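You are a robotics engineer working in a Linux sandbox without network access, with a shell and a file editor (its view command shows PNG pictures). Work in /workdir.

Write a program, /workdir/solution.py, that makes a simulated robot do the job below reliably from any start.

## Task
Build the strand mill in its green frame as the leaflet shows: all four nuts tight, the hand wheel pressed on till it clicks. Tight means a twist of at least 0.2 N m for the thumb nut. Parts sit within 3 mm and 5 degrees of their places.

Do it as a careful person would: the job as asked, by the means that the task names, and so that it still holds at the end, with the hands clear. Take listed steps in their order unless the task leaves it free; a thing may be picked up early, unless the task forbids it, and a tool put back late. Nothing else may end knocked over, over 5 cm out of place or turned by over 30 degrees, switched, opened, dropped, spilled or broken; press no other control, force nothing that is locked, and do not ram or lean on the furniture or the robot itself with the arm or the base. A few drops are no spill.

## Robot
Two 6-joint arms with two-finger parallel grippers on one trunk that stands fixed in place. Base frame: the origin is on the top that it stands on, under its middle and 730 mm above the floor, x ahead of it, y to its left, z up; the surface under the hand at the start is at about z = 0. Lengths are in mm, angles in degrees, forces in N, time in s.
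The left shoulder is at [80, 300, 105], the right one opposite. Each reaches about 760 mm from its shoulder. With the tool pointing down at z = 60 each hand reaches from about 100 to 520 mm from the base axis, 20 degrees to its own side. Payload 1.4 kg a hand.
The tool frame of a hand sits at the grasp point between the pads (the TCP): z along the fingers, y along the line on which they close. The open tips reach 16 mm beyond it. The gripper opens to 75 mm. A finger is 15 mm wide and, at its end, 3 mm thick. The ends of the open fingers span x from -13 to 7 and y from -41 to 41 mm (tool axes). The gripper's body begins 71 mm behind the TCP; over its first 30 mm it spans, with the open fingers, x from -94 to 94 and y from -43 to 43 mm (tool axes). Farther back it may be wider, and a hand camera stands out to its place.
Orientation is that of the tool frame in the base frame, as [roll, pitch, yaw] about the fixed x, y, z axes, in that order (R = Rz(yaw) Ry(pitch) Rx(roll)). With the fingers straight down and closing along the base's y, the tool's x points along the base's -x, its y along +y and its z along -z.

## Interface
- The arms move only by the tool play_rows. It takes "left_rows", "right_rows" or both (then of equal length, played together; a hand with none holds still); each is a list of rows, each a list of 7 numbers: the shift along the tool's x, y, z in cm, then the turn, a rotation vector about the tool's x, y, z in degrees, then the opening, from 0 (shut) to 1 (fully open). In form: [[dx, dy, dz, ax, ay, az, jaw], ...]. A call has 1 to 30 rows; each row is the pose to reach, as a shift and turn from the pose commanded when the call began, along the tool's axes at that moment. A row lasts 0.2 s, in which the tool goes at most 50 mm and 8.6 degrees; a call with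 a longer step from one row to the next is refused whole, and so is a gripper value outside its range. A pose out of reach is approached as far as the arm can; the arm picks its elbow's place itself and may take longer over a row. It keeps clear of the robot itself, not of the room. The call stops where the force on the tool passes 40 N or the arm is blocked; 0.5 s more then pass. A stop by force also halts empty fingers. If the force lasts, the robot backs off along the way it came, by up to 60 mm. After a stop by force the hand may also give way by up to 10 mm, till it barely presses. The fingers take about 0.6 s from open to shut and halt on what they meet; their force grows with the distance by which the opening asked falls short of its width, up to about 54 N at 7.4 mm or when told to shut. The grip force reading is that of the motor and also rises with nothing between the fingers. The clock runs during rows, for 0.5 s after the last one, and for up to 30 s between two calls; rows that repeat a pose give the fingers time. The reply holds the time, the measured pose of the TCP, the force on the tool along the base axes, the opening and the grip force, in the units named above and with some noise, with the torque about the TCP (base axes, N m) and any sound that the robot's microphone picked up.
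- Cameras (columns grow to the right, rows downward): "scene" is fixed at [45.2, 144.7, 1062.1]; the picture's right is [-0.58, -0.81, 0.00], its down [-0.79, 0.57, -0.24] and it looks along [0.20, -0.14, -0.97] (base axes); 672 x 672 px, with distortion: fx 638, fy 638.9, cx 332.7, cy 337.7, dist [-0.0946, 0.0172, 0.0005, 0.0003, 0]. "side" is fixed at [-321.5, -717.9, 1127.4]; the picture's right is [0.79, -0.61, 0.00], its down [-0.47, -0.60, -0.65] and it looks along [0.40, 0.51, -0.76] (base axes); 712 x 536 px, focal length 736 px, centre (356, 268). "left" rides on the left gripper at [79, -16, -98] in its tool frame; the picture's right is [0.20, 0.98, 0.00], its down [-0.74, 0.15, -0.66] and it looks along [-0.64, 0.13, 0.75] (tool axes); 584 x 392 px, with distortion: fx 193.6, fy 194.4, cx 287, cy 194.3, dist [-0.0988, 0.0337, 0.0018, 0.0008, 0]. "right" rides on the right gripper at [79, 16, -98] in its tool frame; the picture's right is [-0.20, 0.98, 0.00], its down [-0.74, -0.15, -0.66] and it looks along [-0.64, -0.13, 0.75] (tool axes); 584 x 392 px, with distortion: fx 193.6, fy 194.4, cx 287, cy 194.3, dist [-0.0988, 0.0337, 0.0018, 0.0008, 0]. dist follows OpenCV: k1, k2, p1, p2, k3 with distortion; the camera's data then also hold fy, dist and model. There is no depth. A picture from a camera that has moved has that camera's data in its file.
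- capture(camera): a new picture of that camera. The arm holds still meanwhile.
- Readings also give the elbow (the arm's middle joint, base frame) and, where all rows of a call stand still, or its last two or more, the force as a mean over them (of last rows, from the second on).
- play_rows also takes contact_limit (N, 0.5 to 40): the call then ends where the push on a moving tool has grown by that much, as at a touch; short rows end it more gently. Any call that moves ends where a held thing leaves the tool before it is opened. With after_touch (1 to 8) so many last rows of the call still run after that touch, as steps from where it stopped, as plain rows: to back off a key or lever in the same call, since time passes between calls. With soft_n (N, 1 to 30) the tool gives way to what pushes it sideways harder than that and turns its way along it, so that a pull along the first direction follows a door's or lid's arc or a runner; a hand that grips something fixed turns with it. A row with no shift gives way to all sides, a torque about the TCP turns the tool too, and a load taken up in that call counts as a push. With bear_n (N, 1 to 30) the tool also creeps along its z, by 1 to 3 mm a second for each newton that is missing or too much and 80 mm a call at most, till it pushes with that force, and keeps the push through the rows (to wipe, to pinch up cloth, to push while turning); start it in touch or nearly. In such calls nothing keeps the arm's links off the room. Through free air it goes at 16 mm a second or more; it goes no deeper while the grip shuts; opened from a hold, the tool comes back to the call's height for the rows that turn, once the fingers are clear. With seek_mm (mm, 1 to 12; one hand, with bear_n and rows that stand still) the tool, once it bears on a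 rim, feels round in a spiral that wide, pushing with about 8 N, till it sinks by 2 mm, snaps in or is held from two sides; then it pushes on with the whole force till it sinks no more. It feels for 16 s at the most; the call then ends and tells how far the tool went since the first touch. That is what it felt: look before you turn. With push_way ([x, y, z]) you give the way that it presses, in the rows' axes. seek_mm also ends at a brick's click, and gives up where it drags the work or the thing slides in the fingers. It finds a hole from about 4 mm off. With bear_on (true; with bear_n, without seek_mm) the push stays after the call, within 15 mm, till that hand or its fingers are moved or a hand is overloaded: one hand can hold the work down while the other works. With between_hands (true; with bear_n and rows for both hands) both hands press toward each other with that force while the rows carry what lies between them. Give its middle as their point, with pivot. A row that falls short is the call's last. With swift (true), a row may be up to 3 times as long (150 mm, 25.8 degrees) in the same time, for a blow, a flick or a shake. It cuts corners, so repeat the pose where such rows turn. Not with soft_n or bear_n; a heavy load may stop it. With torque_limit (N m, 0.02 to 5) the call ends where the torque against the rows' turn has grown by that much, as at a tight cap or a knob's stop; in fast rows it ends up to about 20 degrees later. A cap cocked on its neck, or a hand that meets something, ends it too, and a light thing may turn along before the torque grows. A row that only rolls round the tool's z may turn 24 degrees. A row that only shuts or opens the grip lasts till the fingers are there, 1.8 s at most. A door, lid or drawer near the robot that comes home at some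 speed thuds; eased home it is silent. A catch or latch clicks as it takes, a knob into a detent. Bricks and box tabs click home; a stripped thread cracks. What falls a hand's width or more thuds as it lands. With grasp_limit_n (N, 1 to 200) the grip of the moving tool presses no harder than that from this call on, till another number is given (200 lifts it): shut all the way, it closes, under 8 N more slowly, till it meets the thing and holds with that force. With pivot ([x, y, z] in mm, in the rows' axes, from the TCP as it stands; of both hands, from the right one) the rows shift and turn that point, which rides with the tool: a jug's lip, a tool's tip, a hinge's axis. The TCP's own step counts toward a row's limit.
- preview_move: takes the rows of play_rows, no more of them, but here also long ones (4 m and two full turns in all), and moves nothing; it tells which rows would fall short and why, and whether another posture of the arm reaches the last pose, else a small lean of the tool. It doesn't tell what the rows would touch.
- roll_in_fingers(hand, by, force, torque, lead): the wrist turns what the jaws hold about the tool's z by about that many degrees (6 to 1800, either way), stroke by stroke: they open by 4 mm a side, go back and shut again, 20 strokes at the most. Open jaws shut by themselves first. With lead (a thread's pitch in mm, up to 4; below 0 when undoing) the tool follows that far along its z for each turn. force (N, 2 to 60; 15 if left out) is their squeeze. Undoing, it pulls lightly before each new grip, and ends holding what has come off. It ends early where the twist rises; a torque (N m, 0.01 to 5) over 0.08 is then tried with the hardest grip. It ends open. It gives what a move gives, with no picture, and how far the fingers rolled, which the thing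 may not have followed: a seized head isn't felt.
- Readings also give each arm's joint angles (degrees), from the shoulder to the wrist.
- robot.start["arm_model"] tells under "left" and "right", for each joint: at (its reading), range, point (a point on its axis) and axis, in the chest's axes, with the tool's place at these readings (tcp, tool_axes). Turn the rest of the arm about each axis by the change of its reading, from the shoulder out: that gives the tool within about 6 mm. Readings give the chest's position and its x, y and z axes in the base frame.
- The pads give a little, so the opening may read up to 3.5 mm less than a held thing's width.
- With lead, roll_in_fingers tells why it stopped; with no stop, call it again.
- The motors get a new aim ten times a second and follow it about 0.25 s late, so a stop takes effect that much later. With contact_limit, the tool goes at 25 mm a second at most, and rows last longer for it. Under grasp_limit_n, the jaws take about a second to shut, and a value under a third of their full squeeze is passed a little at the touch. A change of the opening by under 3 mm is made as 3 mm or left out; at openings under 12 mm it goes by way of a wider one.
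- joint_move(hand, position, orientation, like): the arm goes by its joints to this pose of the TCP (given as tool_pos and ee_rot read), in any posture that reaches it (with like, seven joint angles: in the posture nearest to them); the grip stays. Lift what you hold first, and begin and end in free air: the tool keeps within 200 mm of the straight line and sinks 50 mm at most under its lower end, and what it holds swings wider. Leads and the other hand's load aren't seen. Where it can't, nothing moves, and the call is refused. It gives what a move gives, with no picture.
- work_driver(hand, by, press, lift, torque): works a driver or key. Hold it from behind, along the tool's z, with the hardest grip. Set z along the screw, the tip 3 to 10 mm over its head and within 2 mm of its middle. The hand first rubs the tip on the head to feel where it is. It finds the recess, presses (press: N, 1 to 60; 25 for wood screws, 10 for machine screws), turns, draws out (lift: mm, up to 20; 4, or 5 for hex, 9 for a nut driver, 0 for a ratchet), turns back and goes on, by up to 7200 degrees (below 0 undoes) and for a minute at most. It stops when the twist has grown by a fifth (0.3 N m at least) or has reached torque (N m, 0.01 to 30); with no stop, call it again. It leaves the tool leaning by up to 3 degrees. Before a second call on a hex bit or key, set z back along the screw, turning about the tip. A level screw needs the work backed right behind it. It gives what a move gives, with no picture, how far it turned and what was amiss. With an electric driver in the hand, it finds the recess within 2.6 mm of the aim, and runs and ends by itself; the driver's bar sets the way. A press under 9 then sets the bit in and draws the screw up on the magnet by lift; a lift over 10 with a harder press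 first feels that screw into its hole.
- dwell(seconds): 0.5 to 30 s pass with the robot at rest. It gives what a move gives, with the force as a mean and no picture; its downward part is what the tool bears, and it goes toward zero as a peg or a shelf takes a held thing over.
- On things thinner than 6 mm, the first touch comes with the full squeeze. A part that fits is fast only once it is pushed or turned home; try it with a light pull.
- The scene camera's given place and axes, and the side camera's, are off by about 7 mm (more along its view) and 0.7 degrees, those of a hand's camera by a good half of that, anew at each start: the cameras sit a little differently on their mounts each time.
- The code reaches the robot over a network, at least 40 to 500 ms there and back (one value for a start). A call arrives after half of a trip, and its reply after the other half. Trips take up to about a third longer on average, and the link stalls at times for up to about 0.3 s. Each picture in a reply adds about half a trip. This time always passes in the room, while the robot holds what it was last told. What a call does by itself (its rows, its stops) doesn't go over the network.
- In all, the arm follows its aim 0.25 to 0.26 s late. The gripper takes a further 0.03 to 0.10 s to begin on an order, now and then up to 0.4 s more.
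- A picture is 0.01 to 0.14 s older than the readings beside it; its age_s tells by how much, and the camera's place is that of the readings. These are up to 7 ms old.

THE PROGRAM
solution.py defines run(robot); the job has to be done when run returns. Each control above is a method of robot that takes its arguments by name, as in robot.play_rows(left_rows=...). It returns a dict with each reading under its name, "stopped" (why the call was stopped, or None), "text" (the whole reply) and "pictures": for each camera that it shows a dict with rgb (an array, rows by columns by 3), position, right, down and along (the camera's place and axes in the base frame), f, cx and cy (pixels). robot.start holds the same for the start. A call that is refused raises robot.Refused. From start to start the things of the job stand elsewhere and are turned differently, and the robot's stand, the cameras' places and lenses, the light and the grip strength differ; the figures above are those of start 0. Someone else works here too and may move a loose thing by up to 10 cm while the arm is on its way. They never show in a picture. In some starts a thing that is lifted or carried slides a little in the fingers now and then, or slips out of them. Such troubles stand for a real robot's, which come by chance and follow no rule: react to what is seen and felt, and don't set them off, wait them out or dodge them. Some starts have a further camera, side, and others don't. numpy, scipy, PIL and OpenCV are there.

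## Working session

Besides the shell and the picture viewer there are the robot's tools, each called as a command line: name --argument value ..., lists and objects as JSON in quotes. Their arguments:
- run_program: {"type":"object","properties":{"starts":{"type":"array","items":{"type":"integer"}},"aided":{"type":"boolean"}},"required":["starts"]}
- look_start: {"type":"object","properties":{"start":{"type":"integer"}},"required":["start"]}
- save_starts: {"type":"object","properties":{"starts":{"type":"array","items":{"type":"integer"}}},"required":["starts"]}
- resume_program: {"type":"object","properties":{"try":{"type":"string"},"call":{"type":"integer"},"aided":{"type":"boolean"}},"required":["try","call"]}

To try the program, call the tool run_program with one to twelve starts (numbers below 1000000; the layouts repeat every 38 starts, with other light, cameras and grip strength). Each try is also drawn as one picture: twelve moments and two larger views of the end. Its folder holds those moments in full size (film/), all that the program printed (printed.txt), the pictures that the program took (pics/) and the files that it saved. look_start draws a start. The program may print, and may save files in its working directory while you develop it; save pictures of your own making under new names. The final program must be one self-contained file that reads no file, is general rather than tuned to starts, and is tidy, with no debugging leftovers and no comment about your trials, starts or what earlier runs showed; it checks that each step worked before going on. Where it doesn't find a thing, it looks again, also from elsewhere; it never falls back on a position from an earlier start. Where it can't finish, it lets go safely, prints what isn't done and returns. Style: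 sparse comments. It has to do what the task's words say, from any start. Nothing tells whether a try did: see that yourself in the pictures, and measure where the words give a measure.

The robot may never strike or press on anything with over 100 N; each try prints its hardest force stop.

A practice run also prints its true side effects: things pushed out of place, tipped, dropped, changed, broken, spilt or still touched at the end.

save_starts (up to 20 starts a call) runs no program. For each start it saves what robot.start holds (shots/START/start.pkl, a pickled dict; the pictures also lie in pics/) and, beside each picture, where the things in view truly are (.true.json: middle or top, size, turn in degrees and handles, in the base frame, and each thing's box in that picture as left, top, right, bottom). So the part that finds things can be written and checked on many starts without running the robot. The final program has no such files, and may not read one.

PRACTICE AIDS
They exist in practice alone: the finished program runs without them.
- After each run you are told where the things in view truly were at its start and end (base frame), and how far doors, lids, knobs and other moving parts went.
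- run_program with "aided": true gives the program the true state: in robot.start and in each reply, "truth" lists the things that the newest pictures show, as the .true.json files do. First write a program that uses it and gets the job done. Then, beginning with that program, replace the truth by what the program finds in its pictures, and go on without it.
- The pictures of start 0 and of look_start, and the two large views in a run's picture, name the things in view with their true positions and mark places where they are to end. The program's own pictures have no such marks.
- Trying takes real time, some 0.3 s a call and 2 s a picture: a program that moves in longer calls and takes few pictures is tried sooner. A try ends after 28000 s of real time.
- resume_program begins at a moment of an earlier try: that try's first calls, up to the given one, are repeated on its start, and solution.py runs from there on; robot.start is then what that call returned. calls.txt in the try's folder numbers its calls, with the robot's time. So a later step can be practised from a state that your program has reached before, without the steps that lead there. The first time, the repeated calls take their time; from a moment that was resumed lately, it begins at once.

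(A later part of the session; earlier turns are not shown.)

View /workdir/m1.png

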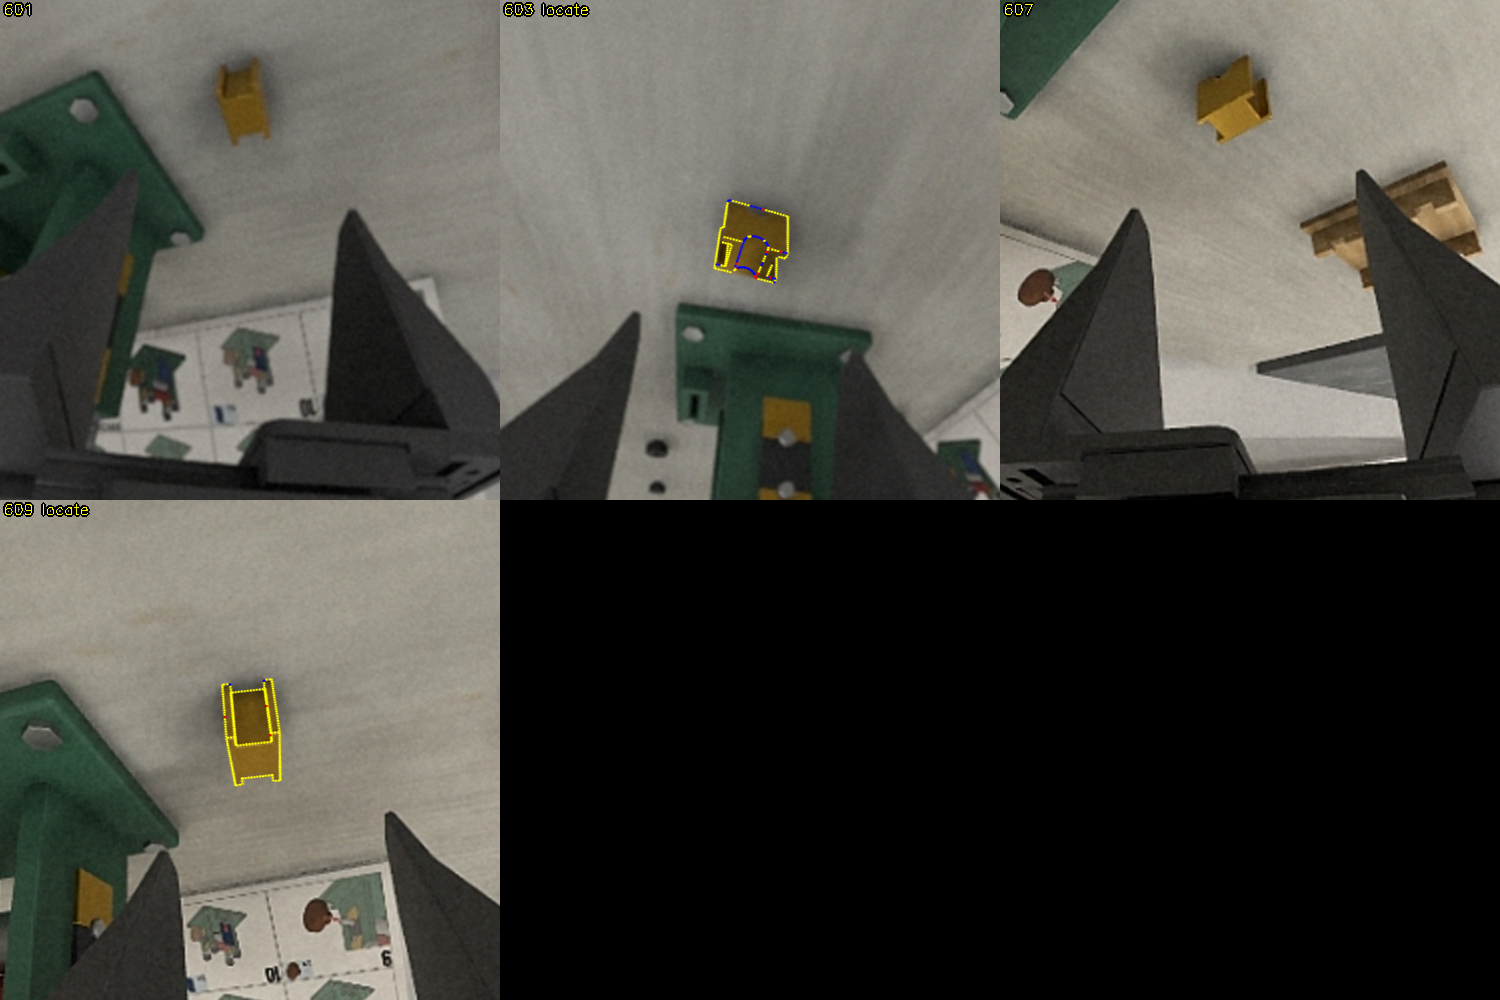

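```bash
cd /workdir/dev && sed -n 140,187p find.py; sed -n 1,249p see.py
```

```text
    """Where two shots of a fixed camera both show the same, for some way round."""
    change = np.abs(cv2.GaussianBlur(shot.rgb - earlier.rgb, (0, 0), 1)).max(2) > 0.1
    return cv2.dilate(np.uint8(change | shot.hidden | earlier.hidden), np.ones((13, 13), np.uint8)) == 0


def ribbed(shot, T):
    """How much the light changes across the upper face of a standing brass block, given in the camera."""
    up = np.sign(inv(T)[2, 3])
    points = np.array([[(x, y, 13 * up) for y in (-3, 0, 3)] for x in np.arange(-6.5, 7)])
    light = shot.colours(shot.pixels(carry(T, points.reshape(-1, 3))).reshape(-1, 3, 2)).mean((1, 2))
    return np.ptp(light) / light.mean()


def weigh(shot, fit, kind, odds):
    fit.kind, fit.odds, fit.merit = kind, odds, fit.merit * odds
    if kind is BRASS and abs(fit.place[2, 2]) > 0.9 and (ribbed(shot, fit.T) > 0.25) != (fit.place[2, 2] > 0):
        fit.merit *= 0.3
    return fit


def plausible(fit, astray):
    if fit.kind.paint == "steel":
        return fit.score > 0.17 and fit.share > 0.35
    return fit.score > (0.2 if fit.kind is BRASS else 0.35 if fit.kind is WHEEL else 0.42 if astray else 0.6) and fit.share > 0.12


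def identify(shot, kinds, point, reach, things, tumbled=False, hunches=()):
    """Fits of the part at a point among known things, the likeliest first."""
    fits, others = [], [(solids, inv(shot.T) @ T) for solids, T in things]
    room = Room([(solids, T, 0.0) for solids, T in things])
    nearest = min(hull(solids).distance(carry(inv(T), point)[None], 200) for solids, T in things)
    for kind in kinds:
        usual = 2 if kind is BRASS else 1
        ways = [(rest, 1.0, 1.0 if k < usual else 0.6 if kind is BAR else 0.85) for k, rest in enumerate(kind.rests) if tumbled or k < usual]
        if tumbled and nearest < kind.size + 5:
            ways += [(shifted(rest, EZ * 11), ASKEW, odds ** 3 * 0.85) for rest, _, odds in ways]
        for rest, loose, odds in ways:
            fit = best_fit(shot, kind.solids, rest, [point], kind.yaws(rest, 15 if kind.size < 35 else 10), reach, 4, others, loose)
            if fit:
                gap = room.distance(kind.solids, fit.place[None])[0]
                fits.append((kind, odds * (1 - 0.6 * tumbled * (ramp(gap, 3, 7) + ramp(gap, -1.5, -3))), fit))
        for T in (T for other, T in hunches if other is kind):
            if norm(np.cross(T[:3, 3] - shot.T[:3, 3], unit(point - shot.T[:3, 3]))) < reach + kind.size:
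                T = shot.T @ cover(shot, kind.solids, inv(shot.T) @ T, 8)[2]
                fits.append((kind, 0.95, settle_on(shot, kind.solids, T, (6, 4, 3, 2), others, ASKEW)))
    for kind, odds, fit in fits:
        weigh(shot, fit, kind, odds)
    return sorted((fit for _, _, fit in fits), key=lambda f: -f.merit)

# ---------------------------------------------------------------- pictures

PAINTS = ("green", "brass", "black", "steel", "red", "blue", "brown", "wood", "finger")


def likeness(rgb):
    """How much each colour (scaled so that the table is 1) looks like each paint."""
    logs = np.log(rgb + 0.04)
    u, v = logs[..., 0] - logs[..., 1], logs[..., 2] - logs[..., 1]
    light, strength, hue = rgb.mean(-1), np.hypot(u, v), np.degrees(np.arctan2(-v, u))

    def tint(middle, width, faint, full):
        return ramp(strength, faint, full) * ramp(np.abs((hue - middle + 180) % 360 - 180), width + 5, width - 5)

    grey = ramp(np.hypot(u, v - 0.03), 0.3, 0.15)
    dark = grey * ramp(light, 0.62, 0.42)
    brass = np.maximum(tint(80, 20, 0.25, 0.5), tint(90, 16, 0.13, 0.2) * ramp(light, 1.02, 1.12))
    return np.stack([tint(160, 38, 0.11, 0.22), brass, dark, grey * ramp(light, 0.15, 0.3),
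                     tint(8, 18, 0.3, 0.55), tint(-120, 28, 0.18, 0.35), tint(40, 14, 0.15, 0.28),
                     tint(59, 16, 0.13, 0.24), dark], -1)


def edge_field(image):
    """The direction of the edge at each pixel as a doubled angle, with a strength of up to 1."""
    down, across = np.gradient(np.log(cv2.GaussianBlur(image, (0, 0), 0.9) + 0.1), axis=(0, 1))
    field = (across + 1j * down) ** 2
    field /= np.abs(field) + 0.02 ** 2
    return np.dstack([field.real, field.imag]).astype(np.float32)


class Shot:
    """A picture with its lens; self.T is the camera's pose as far as it is known."""

    def __init__(self, picture):
        axes = np.column_stack([picture[k] for k in ("right", "down", "along")])
        u, _, vt = np.linalg.svd(axes)
        self.T = pose(picture["position"], u @ vt)
        self.focal = np.array([picture["f"], picture.get("fy", picture["f"])])
        self.centre = np.array([picture["cx"], picture["cy"]]) - 0.5
        self.dist = np.array(picture.get("dist", np.zeros(5)), float)
        rgb = np.asarray(picture["rgb"], np.float32)
        self.size = np.array(rgb.shape[1::-1])
        some = rgb[::4, ::4].reshape(-1, 3) + 1
        pale = some[some.min(1) > 0.7 * some.max(1)]
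        pale = pale[pale[:, 1] >= 0.55 * np.percentile(pale[:, 1], 90)]
        self.rgb = rgb / np.median(pale, axis=0)
        self.hidden = np.zeros(rgb.shape[:2], bool)

    @cached_property
    def masks(self):
        return dict(zip(PAINTS, likeness(cv2.GaussianBlur(self.rgb, (0, 0), 0.6)).astype(np.float32).transpose(2, 0, 1)))

    @cached_property
    def edges(self):
        return edge_field(self.rgb.mean(2))

    def pixels(self, p):
        """Pixels of points given in the camera's axes."""
        xy = p[..., :2] / np.maximum(p[..., 2:], 1e-3)
        xy = xy * np.minimum(1, 2.2 / np.maximum(norm(xy, axis=-1, keepdims=True), 1e-9))
        x, y = xy[..., 0], xy[..., 1]
        k1, k2, p1, p2, k3 = self.dist
        r = x * x + y * y
        bent = np.stack([x * k + 2 * p1 * x * y + p2 * (r + 2 * x * x),
                         y * k + p1 * (r + 2 * y * y) + 2 * p2 * x * y], -1)
        return bent * self.focal + self.centre

    def project(self, p):
        return self.pixels(carry(inv(self.T), p))

    def rays(self, uv):
        """Unit rays, in the camera's axes, through pixels."""
        uv = np.asarray(uv, float)
        ray = np.concatenate([(uv - self.centre) / self.focal, np.ones_like(uv[..., :1])], -1)
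        for _ in range(12):
            ray[..., :2] += 0.8 * (uv - self.pixels(ray)) / self.focal
        return unit(ray)

    def on_plane(self, uv, z):
        ray = self.rays(uv) @ self.T[:3, :3].T
        return self.T[:3, 3] + ray * (z - self.T[2, 3]) / np.minimum(ray[..., 2:], -1e-3)

    def shows(self, uv, margin=3):
        return ((uv >= margin) & (uv <= self.size - 1 - margin)).all(-1)

    def colours(self, uv, image=None):
        uv = np.asarray(uv, np.float32)
        image = self.rgb if image is None else image
        if not uv.size:
            return np.zeros(uv.shape[:-1] + image.shape[2:])
        grid = uv.reshape(len(uv), -1, 2)
        out = cv2.remap(image, grid[..., 0], grid[..., 1], cv2.INTER_CUBIC, borderMode=cv2.BORDER_REPLICATE)
        return np.maximum(out, 0).reshape(uv.shape[:-1] + image.shape[2:])


def cast(scene, rays):
    """Depth, normal, paint and item that unit rays meet in a scene of (solids, pose in the camera)."""
    depth, normal = np.full(len(rays), np.inf), np.zeros((len(rays), 3))
    paint, item = np.full(len(rays), -1), np.full(len(rays), -1)
    for i, (solids, T) in enumerate(scene):
        eye, local = inv(T)[:3, 3], rays @ T[:3, :3]
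        for solid in solids:
            to = solid.middle - eye
            near = np.flatnonzero(to @ to - (local @ to) ** 2 < solid.radius ** 2)
            if len(near):
                t, n = solid.hit(eye, local[near])
                closer = t < depth[near]
                k = near[closer]
                depth[k], normal[k] = t[closer], n[closer] @ T[:3, :3].T
                paint[k], item[k] = PAINTS.index(solid.paint), i
    return depth, normal, paint, item


class Outline:
    """Points along the edges of one item of a scene that a shot should show."""

    def __init__(self, shot, scene, index, spacing=2.5):
        solids, T = scene[index]
        eye = inv(T)[:3, 3]
        parts = [(s, s.bevel, 1) for s in solids] + [(c, 0.0, -1) for s in solids for c in s.cuts]
        a, b, n, m = np.concatenate([s.edges for s, _, _ in parts]).transpose(1, 0, 2)
        bevel, sign, source = np.concatenate([[(r, g, i)] * len(s.edges) for i, (s, r, g) in enumerate(parts)]).T
        facing_n, facing_m = ((eye - a) * n).sum(1) > 0, ((eye - a) * m).sum(1) > 0
        rim, sharp = facing_n != facing_m, (n * m).sum(1) < 0.8
        wanted = np.where(sign > 0, rim | sharp & facing_n, sharp)
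        length = norm(b - a, axis=1) * shot.focal[0] / np.maximum(norm((a + b) / 2 - eye, axis=1), 30)
        count = np.ceil(length / spacing).astype(int) * wanted
        e = np.repeat(np.arange(len(a)), count)
        share = (np.arange(len(e)) - (np.cumsum(count) - count)[e] + 0.5) / count[e]
        p, along = a[e] + (b - a)[e] * share[:, None], unit(b - a)[e]
        seen = shot.shows(shot.pixels(carry(T, p))) & (carry(T, p)[:, 2] > 12)
        e, p, along = e[seen], p[seen], along[seen]
        across = unit(np.cross(along, p - eye))
        across *= np.where((across * (n + m)[e]).sum(1) < 0, -1, 1)[:, None]
        far = norm(p - eye, axis=1)
        pixel = (far / shot.focal[0])[:, None]
        rays = np.concatenate([unit(carry(T, p + across * d)) for d in (-0.003, 0.003, -2 * pixel, 2 * pixel)])
        depth, normal, paint, item = (x.reshape(4, len(p), *x.shape[1:]) for x in cast(scene, rays))
        depth = np.minimum(depth, 1e4)
        real = (np.abs(depth[:2].min(0) - far) < 0.5) & (
            (np.abs(depth[0] - depth[1]) > 1) | ((normal[0] * normal[1]).sum(1) < 0.8) | (paint[0] != paint[1]))
        real &= (paint[0] == paint[2]) & (paint[1] == paint[3])
        inset = bevel[e] * rim[e] * sharp[e] * (np.abs((across * n[e]).sum(1)) + np.abs((across * m[e]).sum(1)) - 1)
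        self.points = (p - across * np.maximum(inset, 0)[:, None])[real]
        self.along, self.across, self.paints = along[real], across[real], paint[:2, real].T
        self.weight = np.minimum(1, length[e] / count[e] / spacing * 1.3)[real]
        self.edge, self.share, self.source = e[real], share[seen][real], source[e][real].astype(int)
        self.rim = (np.abs(depth[0] - depth[1]) > 1)[real]

    def match(self, shot, T, reach):
        """Looks across each point, so many pixels either way, for the edge in the picture."""
        uv = shot.pixels(carry(T, self.points))
        tangent = unit(shot.pixels(carry(T, self.points + 0.05 * self.along)) - uv)
        normal = tangent[:, ::-1] * (1, -1)
        normal *= np.sign(((shot.pixels(carry(T, self.points + 0.05 * self.across)) - uv) * normal).sum(1))[:, None]
        steps = np.arange(-2 * reach - 4, 2 * reach + 5) / 2
        line = uv[:, None] + steps[:, None] * normal[:, None]
        strip = sum(shot.colours(line + k * tangent[:, None]) for k in (-0.8, 0, 0.8)) / 3
        light = strip ** 2.2
        slope = norm(light[:, 4:-2] - light[:, 2:-4], axis=2)
        like = likeness(strip)
        rows = np.arange(len(uv))
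        sides = []
        for side, part in enumerate((np.s_[:-8], np.s_[8:])):
            own, other = self.paints[:, side], self.paints[:, 1 - side]
            sides.append(np.where((own >= 0)[:, None], like[rows, part, own], 1 - 0.7 * like[rows, part, other]))
        left, mid, right = slope[:, :-2], slope[:, 1:-1], slope[:, 2:]
        contrast = norm(strip[:, 5:-3] - strip[:, 3:-5], axis=2) / (0.25 + strip[:, 4:-4].mean(2))
        score = ((mid >= left) & (mid > right)) * np.sqrt(contrast) * sides[0] * sides[1]
        score *= np.exp(-(steps[4:-4] / reach) ** 2) * shot.shows(line[:, 4:-4])
        k = score.argmax(1)
        left, mid, right = left[rows, k], mid[rows, k], right[rows, k]
        offset = steps[4:-4][k] + np.clip(0.25 * (left - right) / np.minimum(left - 2 * mid + right, -1e-6), -0.25, 0.25)
        self.found, self.normal = uv + offset[:, None] * normal, normal
        fitting = (sides[0] * sides[1])[rows, k]
        bare = (self.paints.min(1) < 0) & (self.paints.max(1) == PAINTS.index("steel"))
        fitting = np.where(bare, np.minimum(1, 2.5 * fitting), fitting)
        self.trust = ramp(contrast[rows, k], 0.04, np.where(bare, 0.17, 0.25)) * fitting * (score[rows, k] > 0)
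        self.trust *= self.weight * np.where(self.paints[:, 0] == self.paints[:, 1], 0.3, 1)

    def miss(self, shot, T):
        return ((shot.pixels(carry(T, self.points)) - self.found) * self.normal).sum(1)

    def slopes(self, shot, T):
        """How the misses change with a twist of the item."""
        p = carry(T, self.points)
        uv = shot.pixels(p)
        grad = np.stack([((shot.pixels(p + 0.01 * d) - uv) * self.normal).sum(1) / 0.01 for d in T[:3, :3].T], 1)
        return np.c_[grad, np.radians(np.cross(self.points, grad))]


def adjoint(T):
    """Maps a twist in T's axes to the axes that T is given in."""
    R = T[:3, :3]
    return np.block([[R, np.radians(np.cross(T[:3, 3], R.T).T)], [np.zeros((3, 3)), R]])


def spread(mm, degrees):
    return np.diag(np.r_[np.ones(3) * mm, np.ones(3) * degrees])


class Fit:
    """Lays one item of a scene onto the edges of a shot; doubt's columns are the twists that it may take."""

    def __init__(self, shot, scene, index, doubt, reaches=(4, 2, 2), mean=None):
        scene = list(scene)
        solids, T = scene[index]
        mean = T if mean is None else mean
        z = np.linalg.lstsq(doubt, untwist(inv(mean) @ T), rcond=None)[0]
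        self.info, self.score, self.count, self.agree = np.zeros((6, 6)), 0.0, 0.0, 0.0
        for reach in reaches:
            scene[index] = solids, T
            self.outline = edge = Outline(shot, scene, index, max(2.5, reach / 2) if len(solids) > 8 else 1.5)
            if len(edge.points) < 8:
                break
            edge.match(shot, T, reach)
            for scale in np.array([1, 0.6, 0.35, 0.25]) * reach:
                miss, J = edge.miss(shot, T), edge.slopes(shot, T)
                weight = edge.trust / (1 + (miss / scale) ** 2) ** 2 / (0.3 * reach) ** 2
                self.info = J.T @ (J * weight[:, None])
                z -= np.linalg.solve(doubt.T @ self.info @ doubt + np.eye(len(z)), doubt.T @ J.T @ (weight * miss) + z)
                T = mean @ twist(doubt @ z)
            self.count = (edge.trust * np.exp(-(edge.miss(shot, T) / 0.7) ** 2)).sum()
            self.agree = self.count / (edge.trust.sum() + 3)
            self.score = self.count / (edge.weight * np.where(edge.paints[:, 0] == edge.paints[:, 1], 0.1, 1)).sum()
        self.T, self.surprise = T, norm(z)


def outline_of(shot, solid, T):
    """A solid's silhouette as a polygon in eighths of a pixel."""
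    p = carry(T, solid.points)
    if p[:, 2].max() < 10:
        return None
    if solid.radius > 0.12 * p[:, 2].min():
        p = carry(T, np.linspace(solid.edges[:, 0], solid.edges[:, 1], 5).reshape(-1, 3))
    return cv2.convexHull((shot.pixels(p[p[:, 2] > 5]) * 8).astype(np.int32))


def silhouette(shot, scene, grow=0):
    mask = np.zeros(shot.hidden.shape, np.uint8)
    for solids, T in scene:
        for polygon in (outline_of(shot, solid, T) for solid in solids):
            if polygon is not None:
                cv2.fillConvexPoly(mask, polygon, 1, shift=3)
    return cv2.dilate(mask, np.ones((2 * grow + 1,) * 2, np.uint8)) > 0
```

```bash
cd /workdir/dev; wc -l geo.py see.py parts.py chain.py room.py find.py arm.py bench.py plan.py job.py; cat bench.py
```

```text
   127 geo.py
   283 see.py
   116 parts.py
    96 chain.py
    74 room.py
   187 find.py
   227 arm.py
   362 bench.py
   255 plan.py
   511 job.py
  2238 total

# ---------------------------------------------------------------- what is where

KIT = {BRASS: 4, SPACER: 2, NUT: 4, WHEEL: 1, STEEL: 1, RED: 1, BAR: 2, GUIDE: 1}
SWINGS = 62, 100, 20


class Part:
    """A part is astray while it may lie in any way, and askew while it lies on something other than the table."""

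    def __init__(self, kind, T, holder=None, astray=False, askew=False):
        self.kind, self.T, self.holder, self.astray, self.askew = kind, T, holder, astray, askew
        self.state, self.seen_by, self.sure, self.shifts = "loose", None, False, 0


def lean(heading_, forward):
    return rot(EZ * heading_) @ rot(-EY * forward) @ DOWN


def posture_cost(q):
    room = leeway(q)
    return np.where(room > 3.5, (np.maximum(14 - room, 0) / 4) ** 2, np.inf)


class Bench:
    """The arms, what stands on the table, and ways round it."""

    def __init__(self, robot):
        self.robot = robot
        self.arms = [Arm(robot, name) for name in ("left", "right")]
        self.parts, self.holders, self.shots, self.fallen, self.mirages = [], {}, [], set(), []
        self.leaflet = self.overhead = self.lost_at = self.still = None
        self.empty = []
        self.margin, self.squeeze = 25.0, 0.0
        self.random = np.random.default_rng(0)

    def robot_items(self, but=None, parked=False):
        centre = np.mean([arm.foot @ inv(arm.base) for arm in self.arms], 0)
        items = [(MAST, flat(*centre[:2, 3], 0, heading(centre)))]
        items += [(FOOT, flat(*arm.foot[:2, 3], 0, heading(arm.foot))) for arm in self.arms]
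        return items + [item for arm in self.arms if arm is not but for item in arm.body(parked)]

    def things(self, but=()):
        items = [(holder.solids, T) for holder, T in self.holders.items()]
        return items + [(p.kind.solids, p.T) for p in self.parts if p.state != "held" and p not in but]

    def room(self, arm, but=(), now=False):
        """What an arm has to keep clear of: now, or with the other arm parked."""
        items = [(FRAME, np.eye(4), self.margin)] + [(solids, np.eye(4), 0.0) for solids in BEYOND]
        loose = [p for p in self.parts if p.state == "loose" and not p.holder and p not in but]
        items += [(solids, T, self.margin) for solids, T in self.things([*but, *loose])]
        items += [(p.kind.solids, p.T, self.margin - self.squeeze) for p in loose]
        items += [(solids, T, self.margin + (3.0 if solids is FOOT else 8.0 if solids is MAST else 45.0))
                  for solids, T in self.robot_items(arm, parked=not now)]
        unseen = ([box((90, 300), pm(330), (0, 270))], np.eye(4), 0.0)
        items.append(unseen if self.leaflet is None else (LEAFLET, self.leaflet, 8.0 + self.margin - 2 * self.squeeze))
        return Room(items, 2.5 * self.margin, 1 - self.squeeze / 9)

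    def around(self, shot, but=(), frame=True):
        """The things that may hide others in a shot."""
        view = inv(shot.T)
        return [(solids, view @ T) for solids, T in [(FRAME, np.eye(4))] * frame + self.things(but)]

    def hide(self, shot, arm=None):
        view = inv(shot.T)
        shot.hidden |= silhouette(shot, [(solids, view @ T) for solids, T in self.robot_items(arm)], 3)
        if arm:
            body = [box((-94, 8), pm(75), (-130, -55), "finger")]
            shot.hidden |= silhouette(shot, arm.in_view() + [(body, inv(arm.lens))], 2)
        return shot

    def in_reach(self, p):
        near = min(norm(p[:2] - arm.foot[:2, 3]) for arm in self.arms)
        at = carry(self.arms[0].base @ inv(self.arms[0].foot), p)
        return near < 680 and at[0] > -20 and norm(p[:2]) < 600 and p[0] < 330

    # ------------------------------------------------------------ getting about

    def travel(self, arm, goal, jaw=None, way=-EZ):
        """Takes the hand round everything to a pose, from which it will go in along a way; a load is carried low."""
        jaw = arm.jaw if jaw is None else jaw
        gap, held = max(arm.gap, jaw), arm.part and (arm.part.kind.solids, arm.grip)
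        room, foot = self.room(arm, now=True), arm.foot
        ends = np.array([arm.tool, goal])
        slack = room.clearance(arm, ends, gap, held, fine=False)
        nodes = list(joints(inv(foot) @ ends))
        for T, q in zip(ends, nodes[:2]):
            nodes += [joints(inv(foot) @ shifted(T, EZ * dz)) for dz in (20, 45, 80, 125, 175)]
            nodes += [joints(inv(foot) @ T @ pose(-EZ * dz)) for dz in (30, 70)]
            nodes += [q - (0, back, 0, 0, 0, 0) for back in (10, 20, 35)]
            nodes += [(q[0], -25, 0, -15, 0, roll) for roll in (0, q[5])]

        def line(a, b):
            return np.linspace(a, b, int(np.abs((b - a) * (2, 2, 1.5, 1, 1, 0.6)).max() / 3.5) + 2)

        def free(a, b, wide):
            tools = foot @ chain(line(a, b))[:, 6]
            away = np.array([norm(untwist(inv(T) @ tools), axis=1) for T in ends])
            need = np.minimum(wide, (slack[:, None] - 1.5 + 0.14 * away).min(0))
            return (room.clearance(arm, tools, gap, held, False, need) >= need).all()

        for wide in (16, 16, 10, 6):
            nodes = nodes[:2] + [np.array(q, float) for q in nodes[2:] if leeway(np.array(q)) > 6]
            high = np.maximum(chain(np.array(nodes))[:, 6, 2, 3] - 220, 0) * (0.4 if held else 0)
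            cost = norm((np.array(nodes)[:, None] - np.array(nodes)) * (1.5, 1.5, 1.2, 0.8, 0.8, 0.6), axis=2)
            cost += 4 + high + high[:, None]
            known = set()
            while True:
                before = dijkstra(cost, indices=1, return_predecessors=True)[1]
                if before[0] < 0:
                    break
                path = [0]
                while path[-1] != 1:
                    path.append(before[path[-1]])
                for a, b in zip(path, path[1:]):
                    if (a, b) not in known and not free(nodes[a], nodes[b], wide):
                        cost[a, b] = cost[b, a] = 0
                        break
                    known.add((a, b))
                else:
                    qs = np.vstack([line(nodes[a], nodes[b])[1:] for a, b in zip(path, path[1:])])
                    arm.jaw, arm.refuge = jaw, None
                    arm.trim *= bool(arm.part)
                    arm.follow(arm.solve(foot @ chain(qs)[:, 6]) + arm.trim)
                    arm.refuge = goal[:3, 3], way
                    return
            nodes += list(np.array(nodes)[self.random.integers(2, size=24)]
                          + self.random.normal((0, -15, 0, 0, 0, 0), (12, 15, 15, 15, 15, 25), (24, 6)))
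        raise Trouble(f"no free way for the {arm.name} arm")

    def park(self, arm):
        if not arm.is_parked():
            self.travel(arm, arm.foot @ chain(arm.parked)[6])

    def use(self, arm):
        for other in self.arms:
            if other is not arm:
                self.park(other)

    def viewpoints(self, arm, point, distance, screens):
        """Poses, best first, from which the hand's camera sees a point well."""
        bearing = np.degrees(np.arctan2(*(point - arm.foot[:3, 3])[1::-1]))
        ray = unit(np.array([-0.36, 0.1 * arm.side, 1]))
        tools, costs = [], []
        for swing, forward, share in itertools.product(range(-100, 101, 20), range(-10, 51, 10), (0.85, 1, 1.25, 1.6, 2.1)):
            R = lean(bearing + swing, forward)
            tools.append(pose(point - R @ (arm.lens[:3, 3] + ray * distance * share), R))
            costs.append((swing / 50) ** 2 + ((forward - 10) / 16) ** 2 + (np.log(share) / 0.2) ** 2)
        tools = np.array(tools)
        qs = arm.solve(tools, rough=True)
        costs = np.array(costs) + posture_cost(qs)
        ways = unit(carry(tools, arm.lens[:3, 3][None])[:, 0] - point)
        for solids, T in screens:
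            lines = carry(inv(T), point + ways[:, None] * np.arange(25, 200, 4)[:, None])
            costs += 12 * ramp(hull(solids).distance(lines, 12), 12, 0)
        room = self.room(arm)
        costs += 10 * ramp(arm.own_room(qs, 75), 35, 15) + arm.qualms(tools)
        while np.isfinite(costs).any():
            k = costs.argmin()
            costs[k] = np.inf
            if room.clearance(arm, tools[k], 75, None, False, 14)[0] >= 14:
                costs += 30 * ramp(ways @ ways[k], 0.85, 0.95)
                yield tools[k]

    def views(self, arm, point, distance, count=1, screened=True):
        """Pictures of a point from so many different sides."""
        screens = [(FRAME, np.eye(4))] + [(p.kind.solids, p.T) for p in self.parts if p.state == "placed"]
        for T in itertools.islice(self.viewpoints(arm, point, distance, screens if screened else ()), count):
            self.use(arm)
            try:
                self.travel(arm, T, 75)
            except Trouble:
                say('no view', traceback.format_exc()[-90:], self.robot.n)  #D
                arm.snags.append(T)
                continue
            yield self.hide(arm.look(), arm)

    def nearest_arm(self, point):
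        return min(self.arms, key=lambda arm: abs(norm(point[:2] - arm.foot[:2, 3]) - 230))

    # ------------------------------------------------------------ looking round

    def sight_frame(self, arm, shot):
        """Sets the arm's calibration by the frame, if a shot shows enough of it."""
        others = arm.in_view() + self.around(shot, frame=False)
        before = arm.tool  #D
        fit = arm.sight(shot, FRAME, np.eye(4), others, (5, 3, 2, 2), least=0.4) if self.margin < 10 else None
        if fit is None or not fit.good:
            start = cover(shot, FRAME, inv(shot.T), 45 if self.margin > 10 else 15)[2]
            fit = arm.sight(shot, FRAME, np.eye(4), others, (20, 14, 9, 6, 4, 3, 2, 2), start=start, least=0.4)
        print('  frame %s %.2f n%.0f s%.1f' % (arm.name, fit.score, fit.count, fit.surprise), fit.good, self.robot.n, untwist(inv(before) @ arm.tool))  #D
        NOTE('frame', shot, fit)  #D
        return fit.good

    def from_above(self, swing):
        """A picture of the scene camera, with the folded arms swung so far outward."""
        for arm in self.arms:
            if abs(arm.q[0] - swing * arm.side) > 5:
                arm.follow([(swing * arm.side, *arm.parked[1:])])
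        shot = Shot(self.robot.capture(camera="scene")["pictures"]["scene"])
        if self.overhead is not None:
            shot.T = self.overhead.T
        return self.hide(shot)

    def find_mill(self):
        """Lifts the arms out of the way and finds the frame in the scene camera."""
        for arm in self.arms:
            back = min(range(0, 60, 5), key=lambda d: abs(chain(arm.q - (0, d, 0, 0, 0, 0))[6, 2, 3] - 340))
            high = arm.q - (0, back, 0, 0, 0, 0)
            arm.follow([high, (high[0], *arm.parked[1:]), arm.parked])
        for swing in SWINGS:
            shot = self.from_above(swing)
            points = blobs(shot, "green", 30, 12, 90, lambda p: 0 < p[0] < 650 and abs(p[1]) < 450)
            fit = best_fit(shot, FRAME, np.eye(4), points[:6], range(-90, 91, 10), 50, loose=3)
            if fit and fit.score > 0.35:
                for arm in self.arms:
                    arm.origin = inv(fit.place) @ arm.base
                shot.T, self.overhead = inv(fit.T), shot
                return shot
        raise Trouble("the green frame is not to be seen")

    def spot_leaflet(self):
        T, merit = find_leaflet(self.shots)
        print('leaflet', T[:2, 3], heading(T), merit)  #D
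        if merit > 0.55:
            self.leaflet = T

    def hunches(self):
        """Where a part that has dropped may have come to sit."""
        homes = [(kind, T @ home) for holder, T in self.holders.items() for kind, home in holder.parts]
        homes += [(seat.kind, seat.out(seat.T, seat.stop)) for seat in self.empty]
        return [(kind, T) for kind, T in homes if all(p.state == "held" or p.astray or norm(p.T[:3, 3] - T[:3, 3]) > 9 for p in self.parts)]

    def make_out(self, shot, kind, point, reach, astray, but=()):
        kinds = [other for other in KIT if other.paint == kind.paint != "steel" or other is kind]
        return identify(shot, kinds, point, reach, [(FRAME, np.eye(4))] + self.things(but), astray, self.hunches() if astray else [])

    def odds_at(self, point):
        return 1.0 if self.lost_at is None else 1 / (1 + (norm(point - self.lost_at) / 250) ** 2)

    def spot_things(self, shot):
        """Adds the holders and loose parts in a shot that are not known yet."""
        view, hidden = inv(shot.T), shot.hidden

        def plain(p):
            far = norm(shot.T[:3, 3] - p)
            return self.in_reach(p) and shot.T[2, 3] - p[2] > 0.42 * far and far < 2.4 * shot.focal[0]

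        def unknown(p):
            taken = [q.T[:3, 3] for q in self.parts if q.state == "loose" and not q.holder]
            return plain(p) and all(norm((p - q)[:2]) > 24 for q in taken) and all(norm((p - q)[:2]) > 15 for q in self.mirages)

        def new(p):
            uv = self.overhead.project(p)
            still = self.lost_at is not None and self.still is not None and self.overhead.shows(uv) and self.still[int(uv[1]), int(uv[0])]
            return unknown(p) and not still

        def cover_up(paints):
            scene = [([s for s in solids if s.paint in paints], T) for solids, T in self.around(shot)]
            shot.hidden = hidden | silhouette(shot, scene + [(LEAFLET, view @ T) for T in [self.leaflet] if T is not None], 2)

        for holder in HOLDERS:
            if holder not in self.holders:
                cover_up(PAINTS)
                fit = find_holder(shot, holder, plain)
                if fit and fit.score > 0.3 and fit.share > 0.3:
                    self.holders[holder] = fit.place
                    self.parts += [Part(kind, fit.place @ T, holder) for kind, T in holder.parts]
                    print('holder', holder.paint, fit.place[:2, 3], heading(fit.place), '%.2f %.2f' % (fit.score, fit.share))  #D
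        for kind in KIT:
            astray = kind in self.fallen and kind in self.missing()
            if astray or kind is BRASS or kind in self.missing() and kind in (SPACER, NUT, WHEEL):
                z, least, most, alike = PATCHES[kind.paint]
                cover_up((kind.paint, *alike) if astray else PAINTS)
                allowed = new if astray else unknown
                points = busy_spots(shot, z, allowed) if kind.paint == "steel" else blobs(shot, kind.paint, z, least, most, allowed)
                homes = [T[:3, 3] for other, T in self.hunches() if astray and other is kind and shot.shows(shot.project(T[:3, 3]), 15)]
                shot.hidden = hidden if astray else shot.hidden
                fits = [fit for p in points + homes for fit in self.make_out(shot, kind, p, 25, astray)[:1]]
                for fit in sorted(fits, key=lambda f: -f.merit * self.odds_at(f.place[:3, 3])):
                    print('  spot', fit.kind.name, fit.place[:3, 3], 'm%.0f s%.2f h%.2f' % (fit.merit, fit.score, fit.share), self.robot.n)  #D
                    at = fit.place[:3, 3]
                    possible = allowed(at) or unknown(at) and any(norm(at - home) < 10 for home in homes)
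                    if possible and plausible(fit, astray) and (fit.kind in self.missing() or kind.paint != "steel"):
                        self.parts.append(Part(fit.kind, fit.place, None, astray, fit.askew))
                        (say if astray else print)('part', fit.kind.name, fit.place[:3, 3], round(heading(fit.place)), '%.1f %.2f %.2f' % (fit.place[2, 2], fit.score, fit.share), self.robot.n)  #D
        shot.hidden = hidden

    def in_plain_view(self, shot, part):
        points = carry(inv(shot.T) @ part.T, part.kind.corners[::max(1, len(part.kind.corners) // 12)] * 0.8)
        uv = shot.pixels(points)
        if points[:, 2].min() < 30 or norm(points[0]) > 2 * shot.focal[0] or not shot.shows(uv, 10).all():
            return False
        screens = self.around(shot, [part]) + [(LEAFLET, inv(shot.T) @ self.leaflet)] * (self.leaflet is not None)
        column, row = uv.astype(int).T
        return ((cast(screens, unit(points))[0] > norm(points, axis=1)) & ~shot.hidden[row, column]).mean() > 0.85

    def forget(self, part):
        self.parts.remove(part)
        if part.sure or part.holder:
            self.fallen.add(part.kind)
            self.lost_at, self.still = part.T[:3, 3] * (1, 1, 0) + EZ * 15, None
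        (say if part.sure else print)('forget', part.kind.name, part.T[:3, 3], self.robot.n)  #D

    def review(self, shot):
        """Brings the loose parts that a shot shows up to date; one is gone where only the bare table shows."""
        for part in list(self.parts):
            if part.state == "loose" and not part.holder and self.in_plain_view(shot, part):
                colours = shot.rgb[silhouette(shot, [(part.kind.solids, inv(shot.T) @ part.T)], 2) & ~shot.hidden]
                low, high = np.percentile(colours, (10, 90), axis=0)
                print('  review', part.kind.name, part.T[:3, 3], '%.2f' % (low / high).min())  #D
                if (low / high).min() > 0.75 and low.min() > 0.5:
                    self.forget(part)
                elif not (part.astray or part.askew or part.seen_by) and part.kind.paint != "steel":
                    rest = pose(EZ * part.T[2, 3], part.T[:3, :3])
                    _, share, T = next(guesses(shot, part.kind.solids, rest, part.T[:3, 3], [0], 14))
                    part.T = T if share > 0.2 else part.T
        self.spot_things(shot)

    def missing(self):
        return [h for h in HOLDERS if h not in self.holders] + [
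            kind for kind, count in KIT.items() if sum(p.kind is kind for p in self.parts) < count]

    def glances(self):
        """Pictures from above, and of where a part was lost."""
        self.use(None)
        shot = self.from_above(SWINGS[0])
        self.still = unchanged(shot, self.overhead)
        yield shot
        if self.lost_at is not None:
            yield from self.views(self.nearest_arm(self.lost_at), self.lost_at, 200, 2)
            self.use(None)
        yield from map(self.from_above, SWINGS[1:])

    def search(self, kind):
        """Glances round for all that is missing, and goes over the table from near by while a holder or one of a kind is."""
        for shot in self.glances():
            self.review(shot)
            if not self.missing():
                return
        spots = [np.array([x, y, 15.0]) for y in range(-480, 481, 160) for x in (-300, -110, 80)]
        for spot in sorted(filter(self.in_reach, spots), key=lambda p: -self.odds_at(p)):
            if not {kind, *HOLDERS} & {*self.missing()}:
                return
            for shot in self.views(self.nearest_arm(spot), spot, 260):
                self.review(shot)

    def survey(self):
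        self.shots = [self.find_mill()]
        self.spot_leaflet()
        self.spot_things(self.shots[0])
        for margin, distance, count in ((25.0, 300, 1), (6.0, 250, 3)):
            self.margin = margin
            for arm in self.arms:
                for shot in self.views(arm, EZ * 60, distance, count, screened=False):
                    if self.sight_frame(arm, shot) and count > 1:
                        self.shots.append(shot)
        self.margin = 0.0
        self.spot_leaflet()
        for shot in self.shots:
            if self.missing():
                self.spot_things(shot)
```

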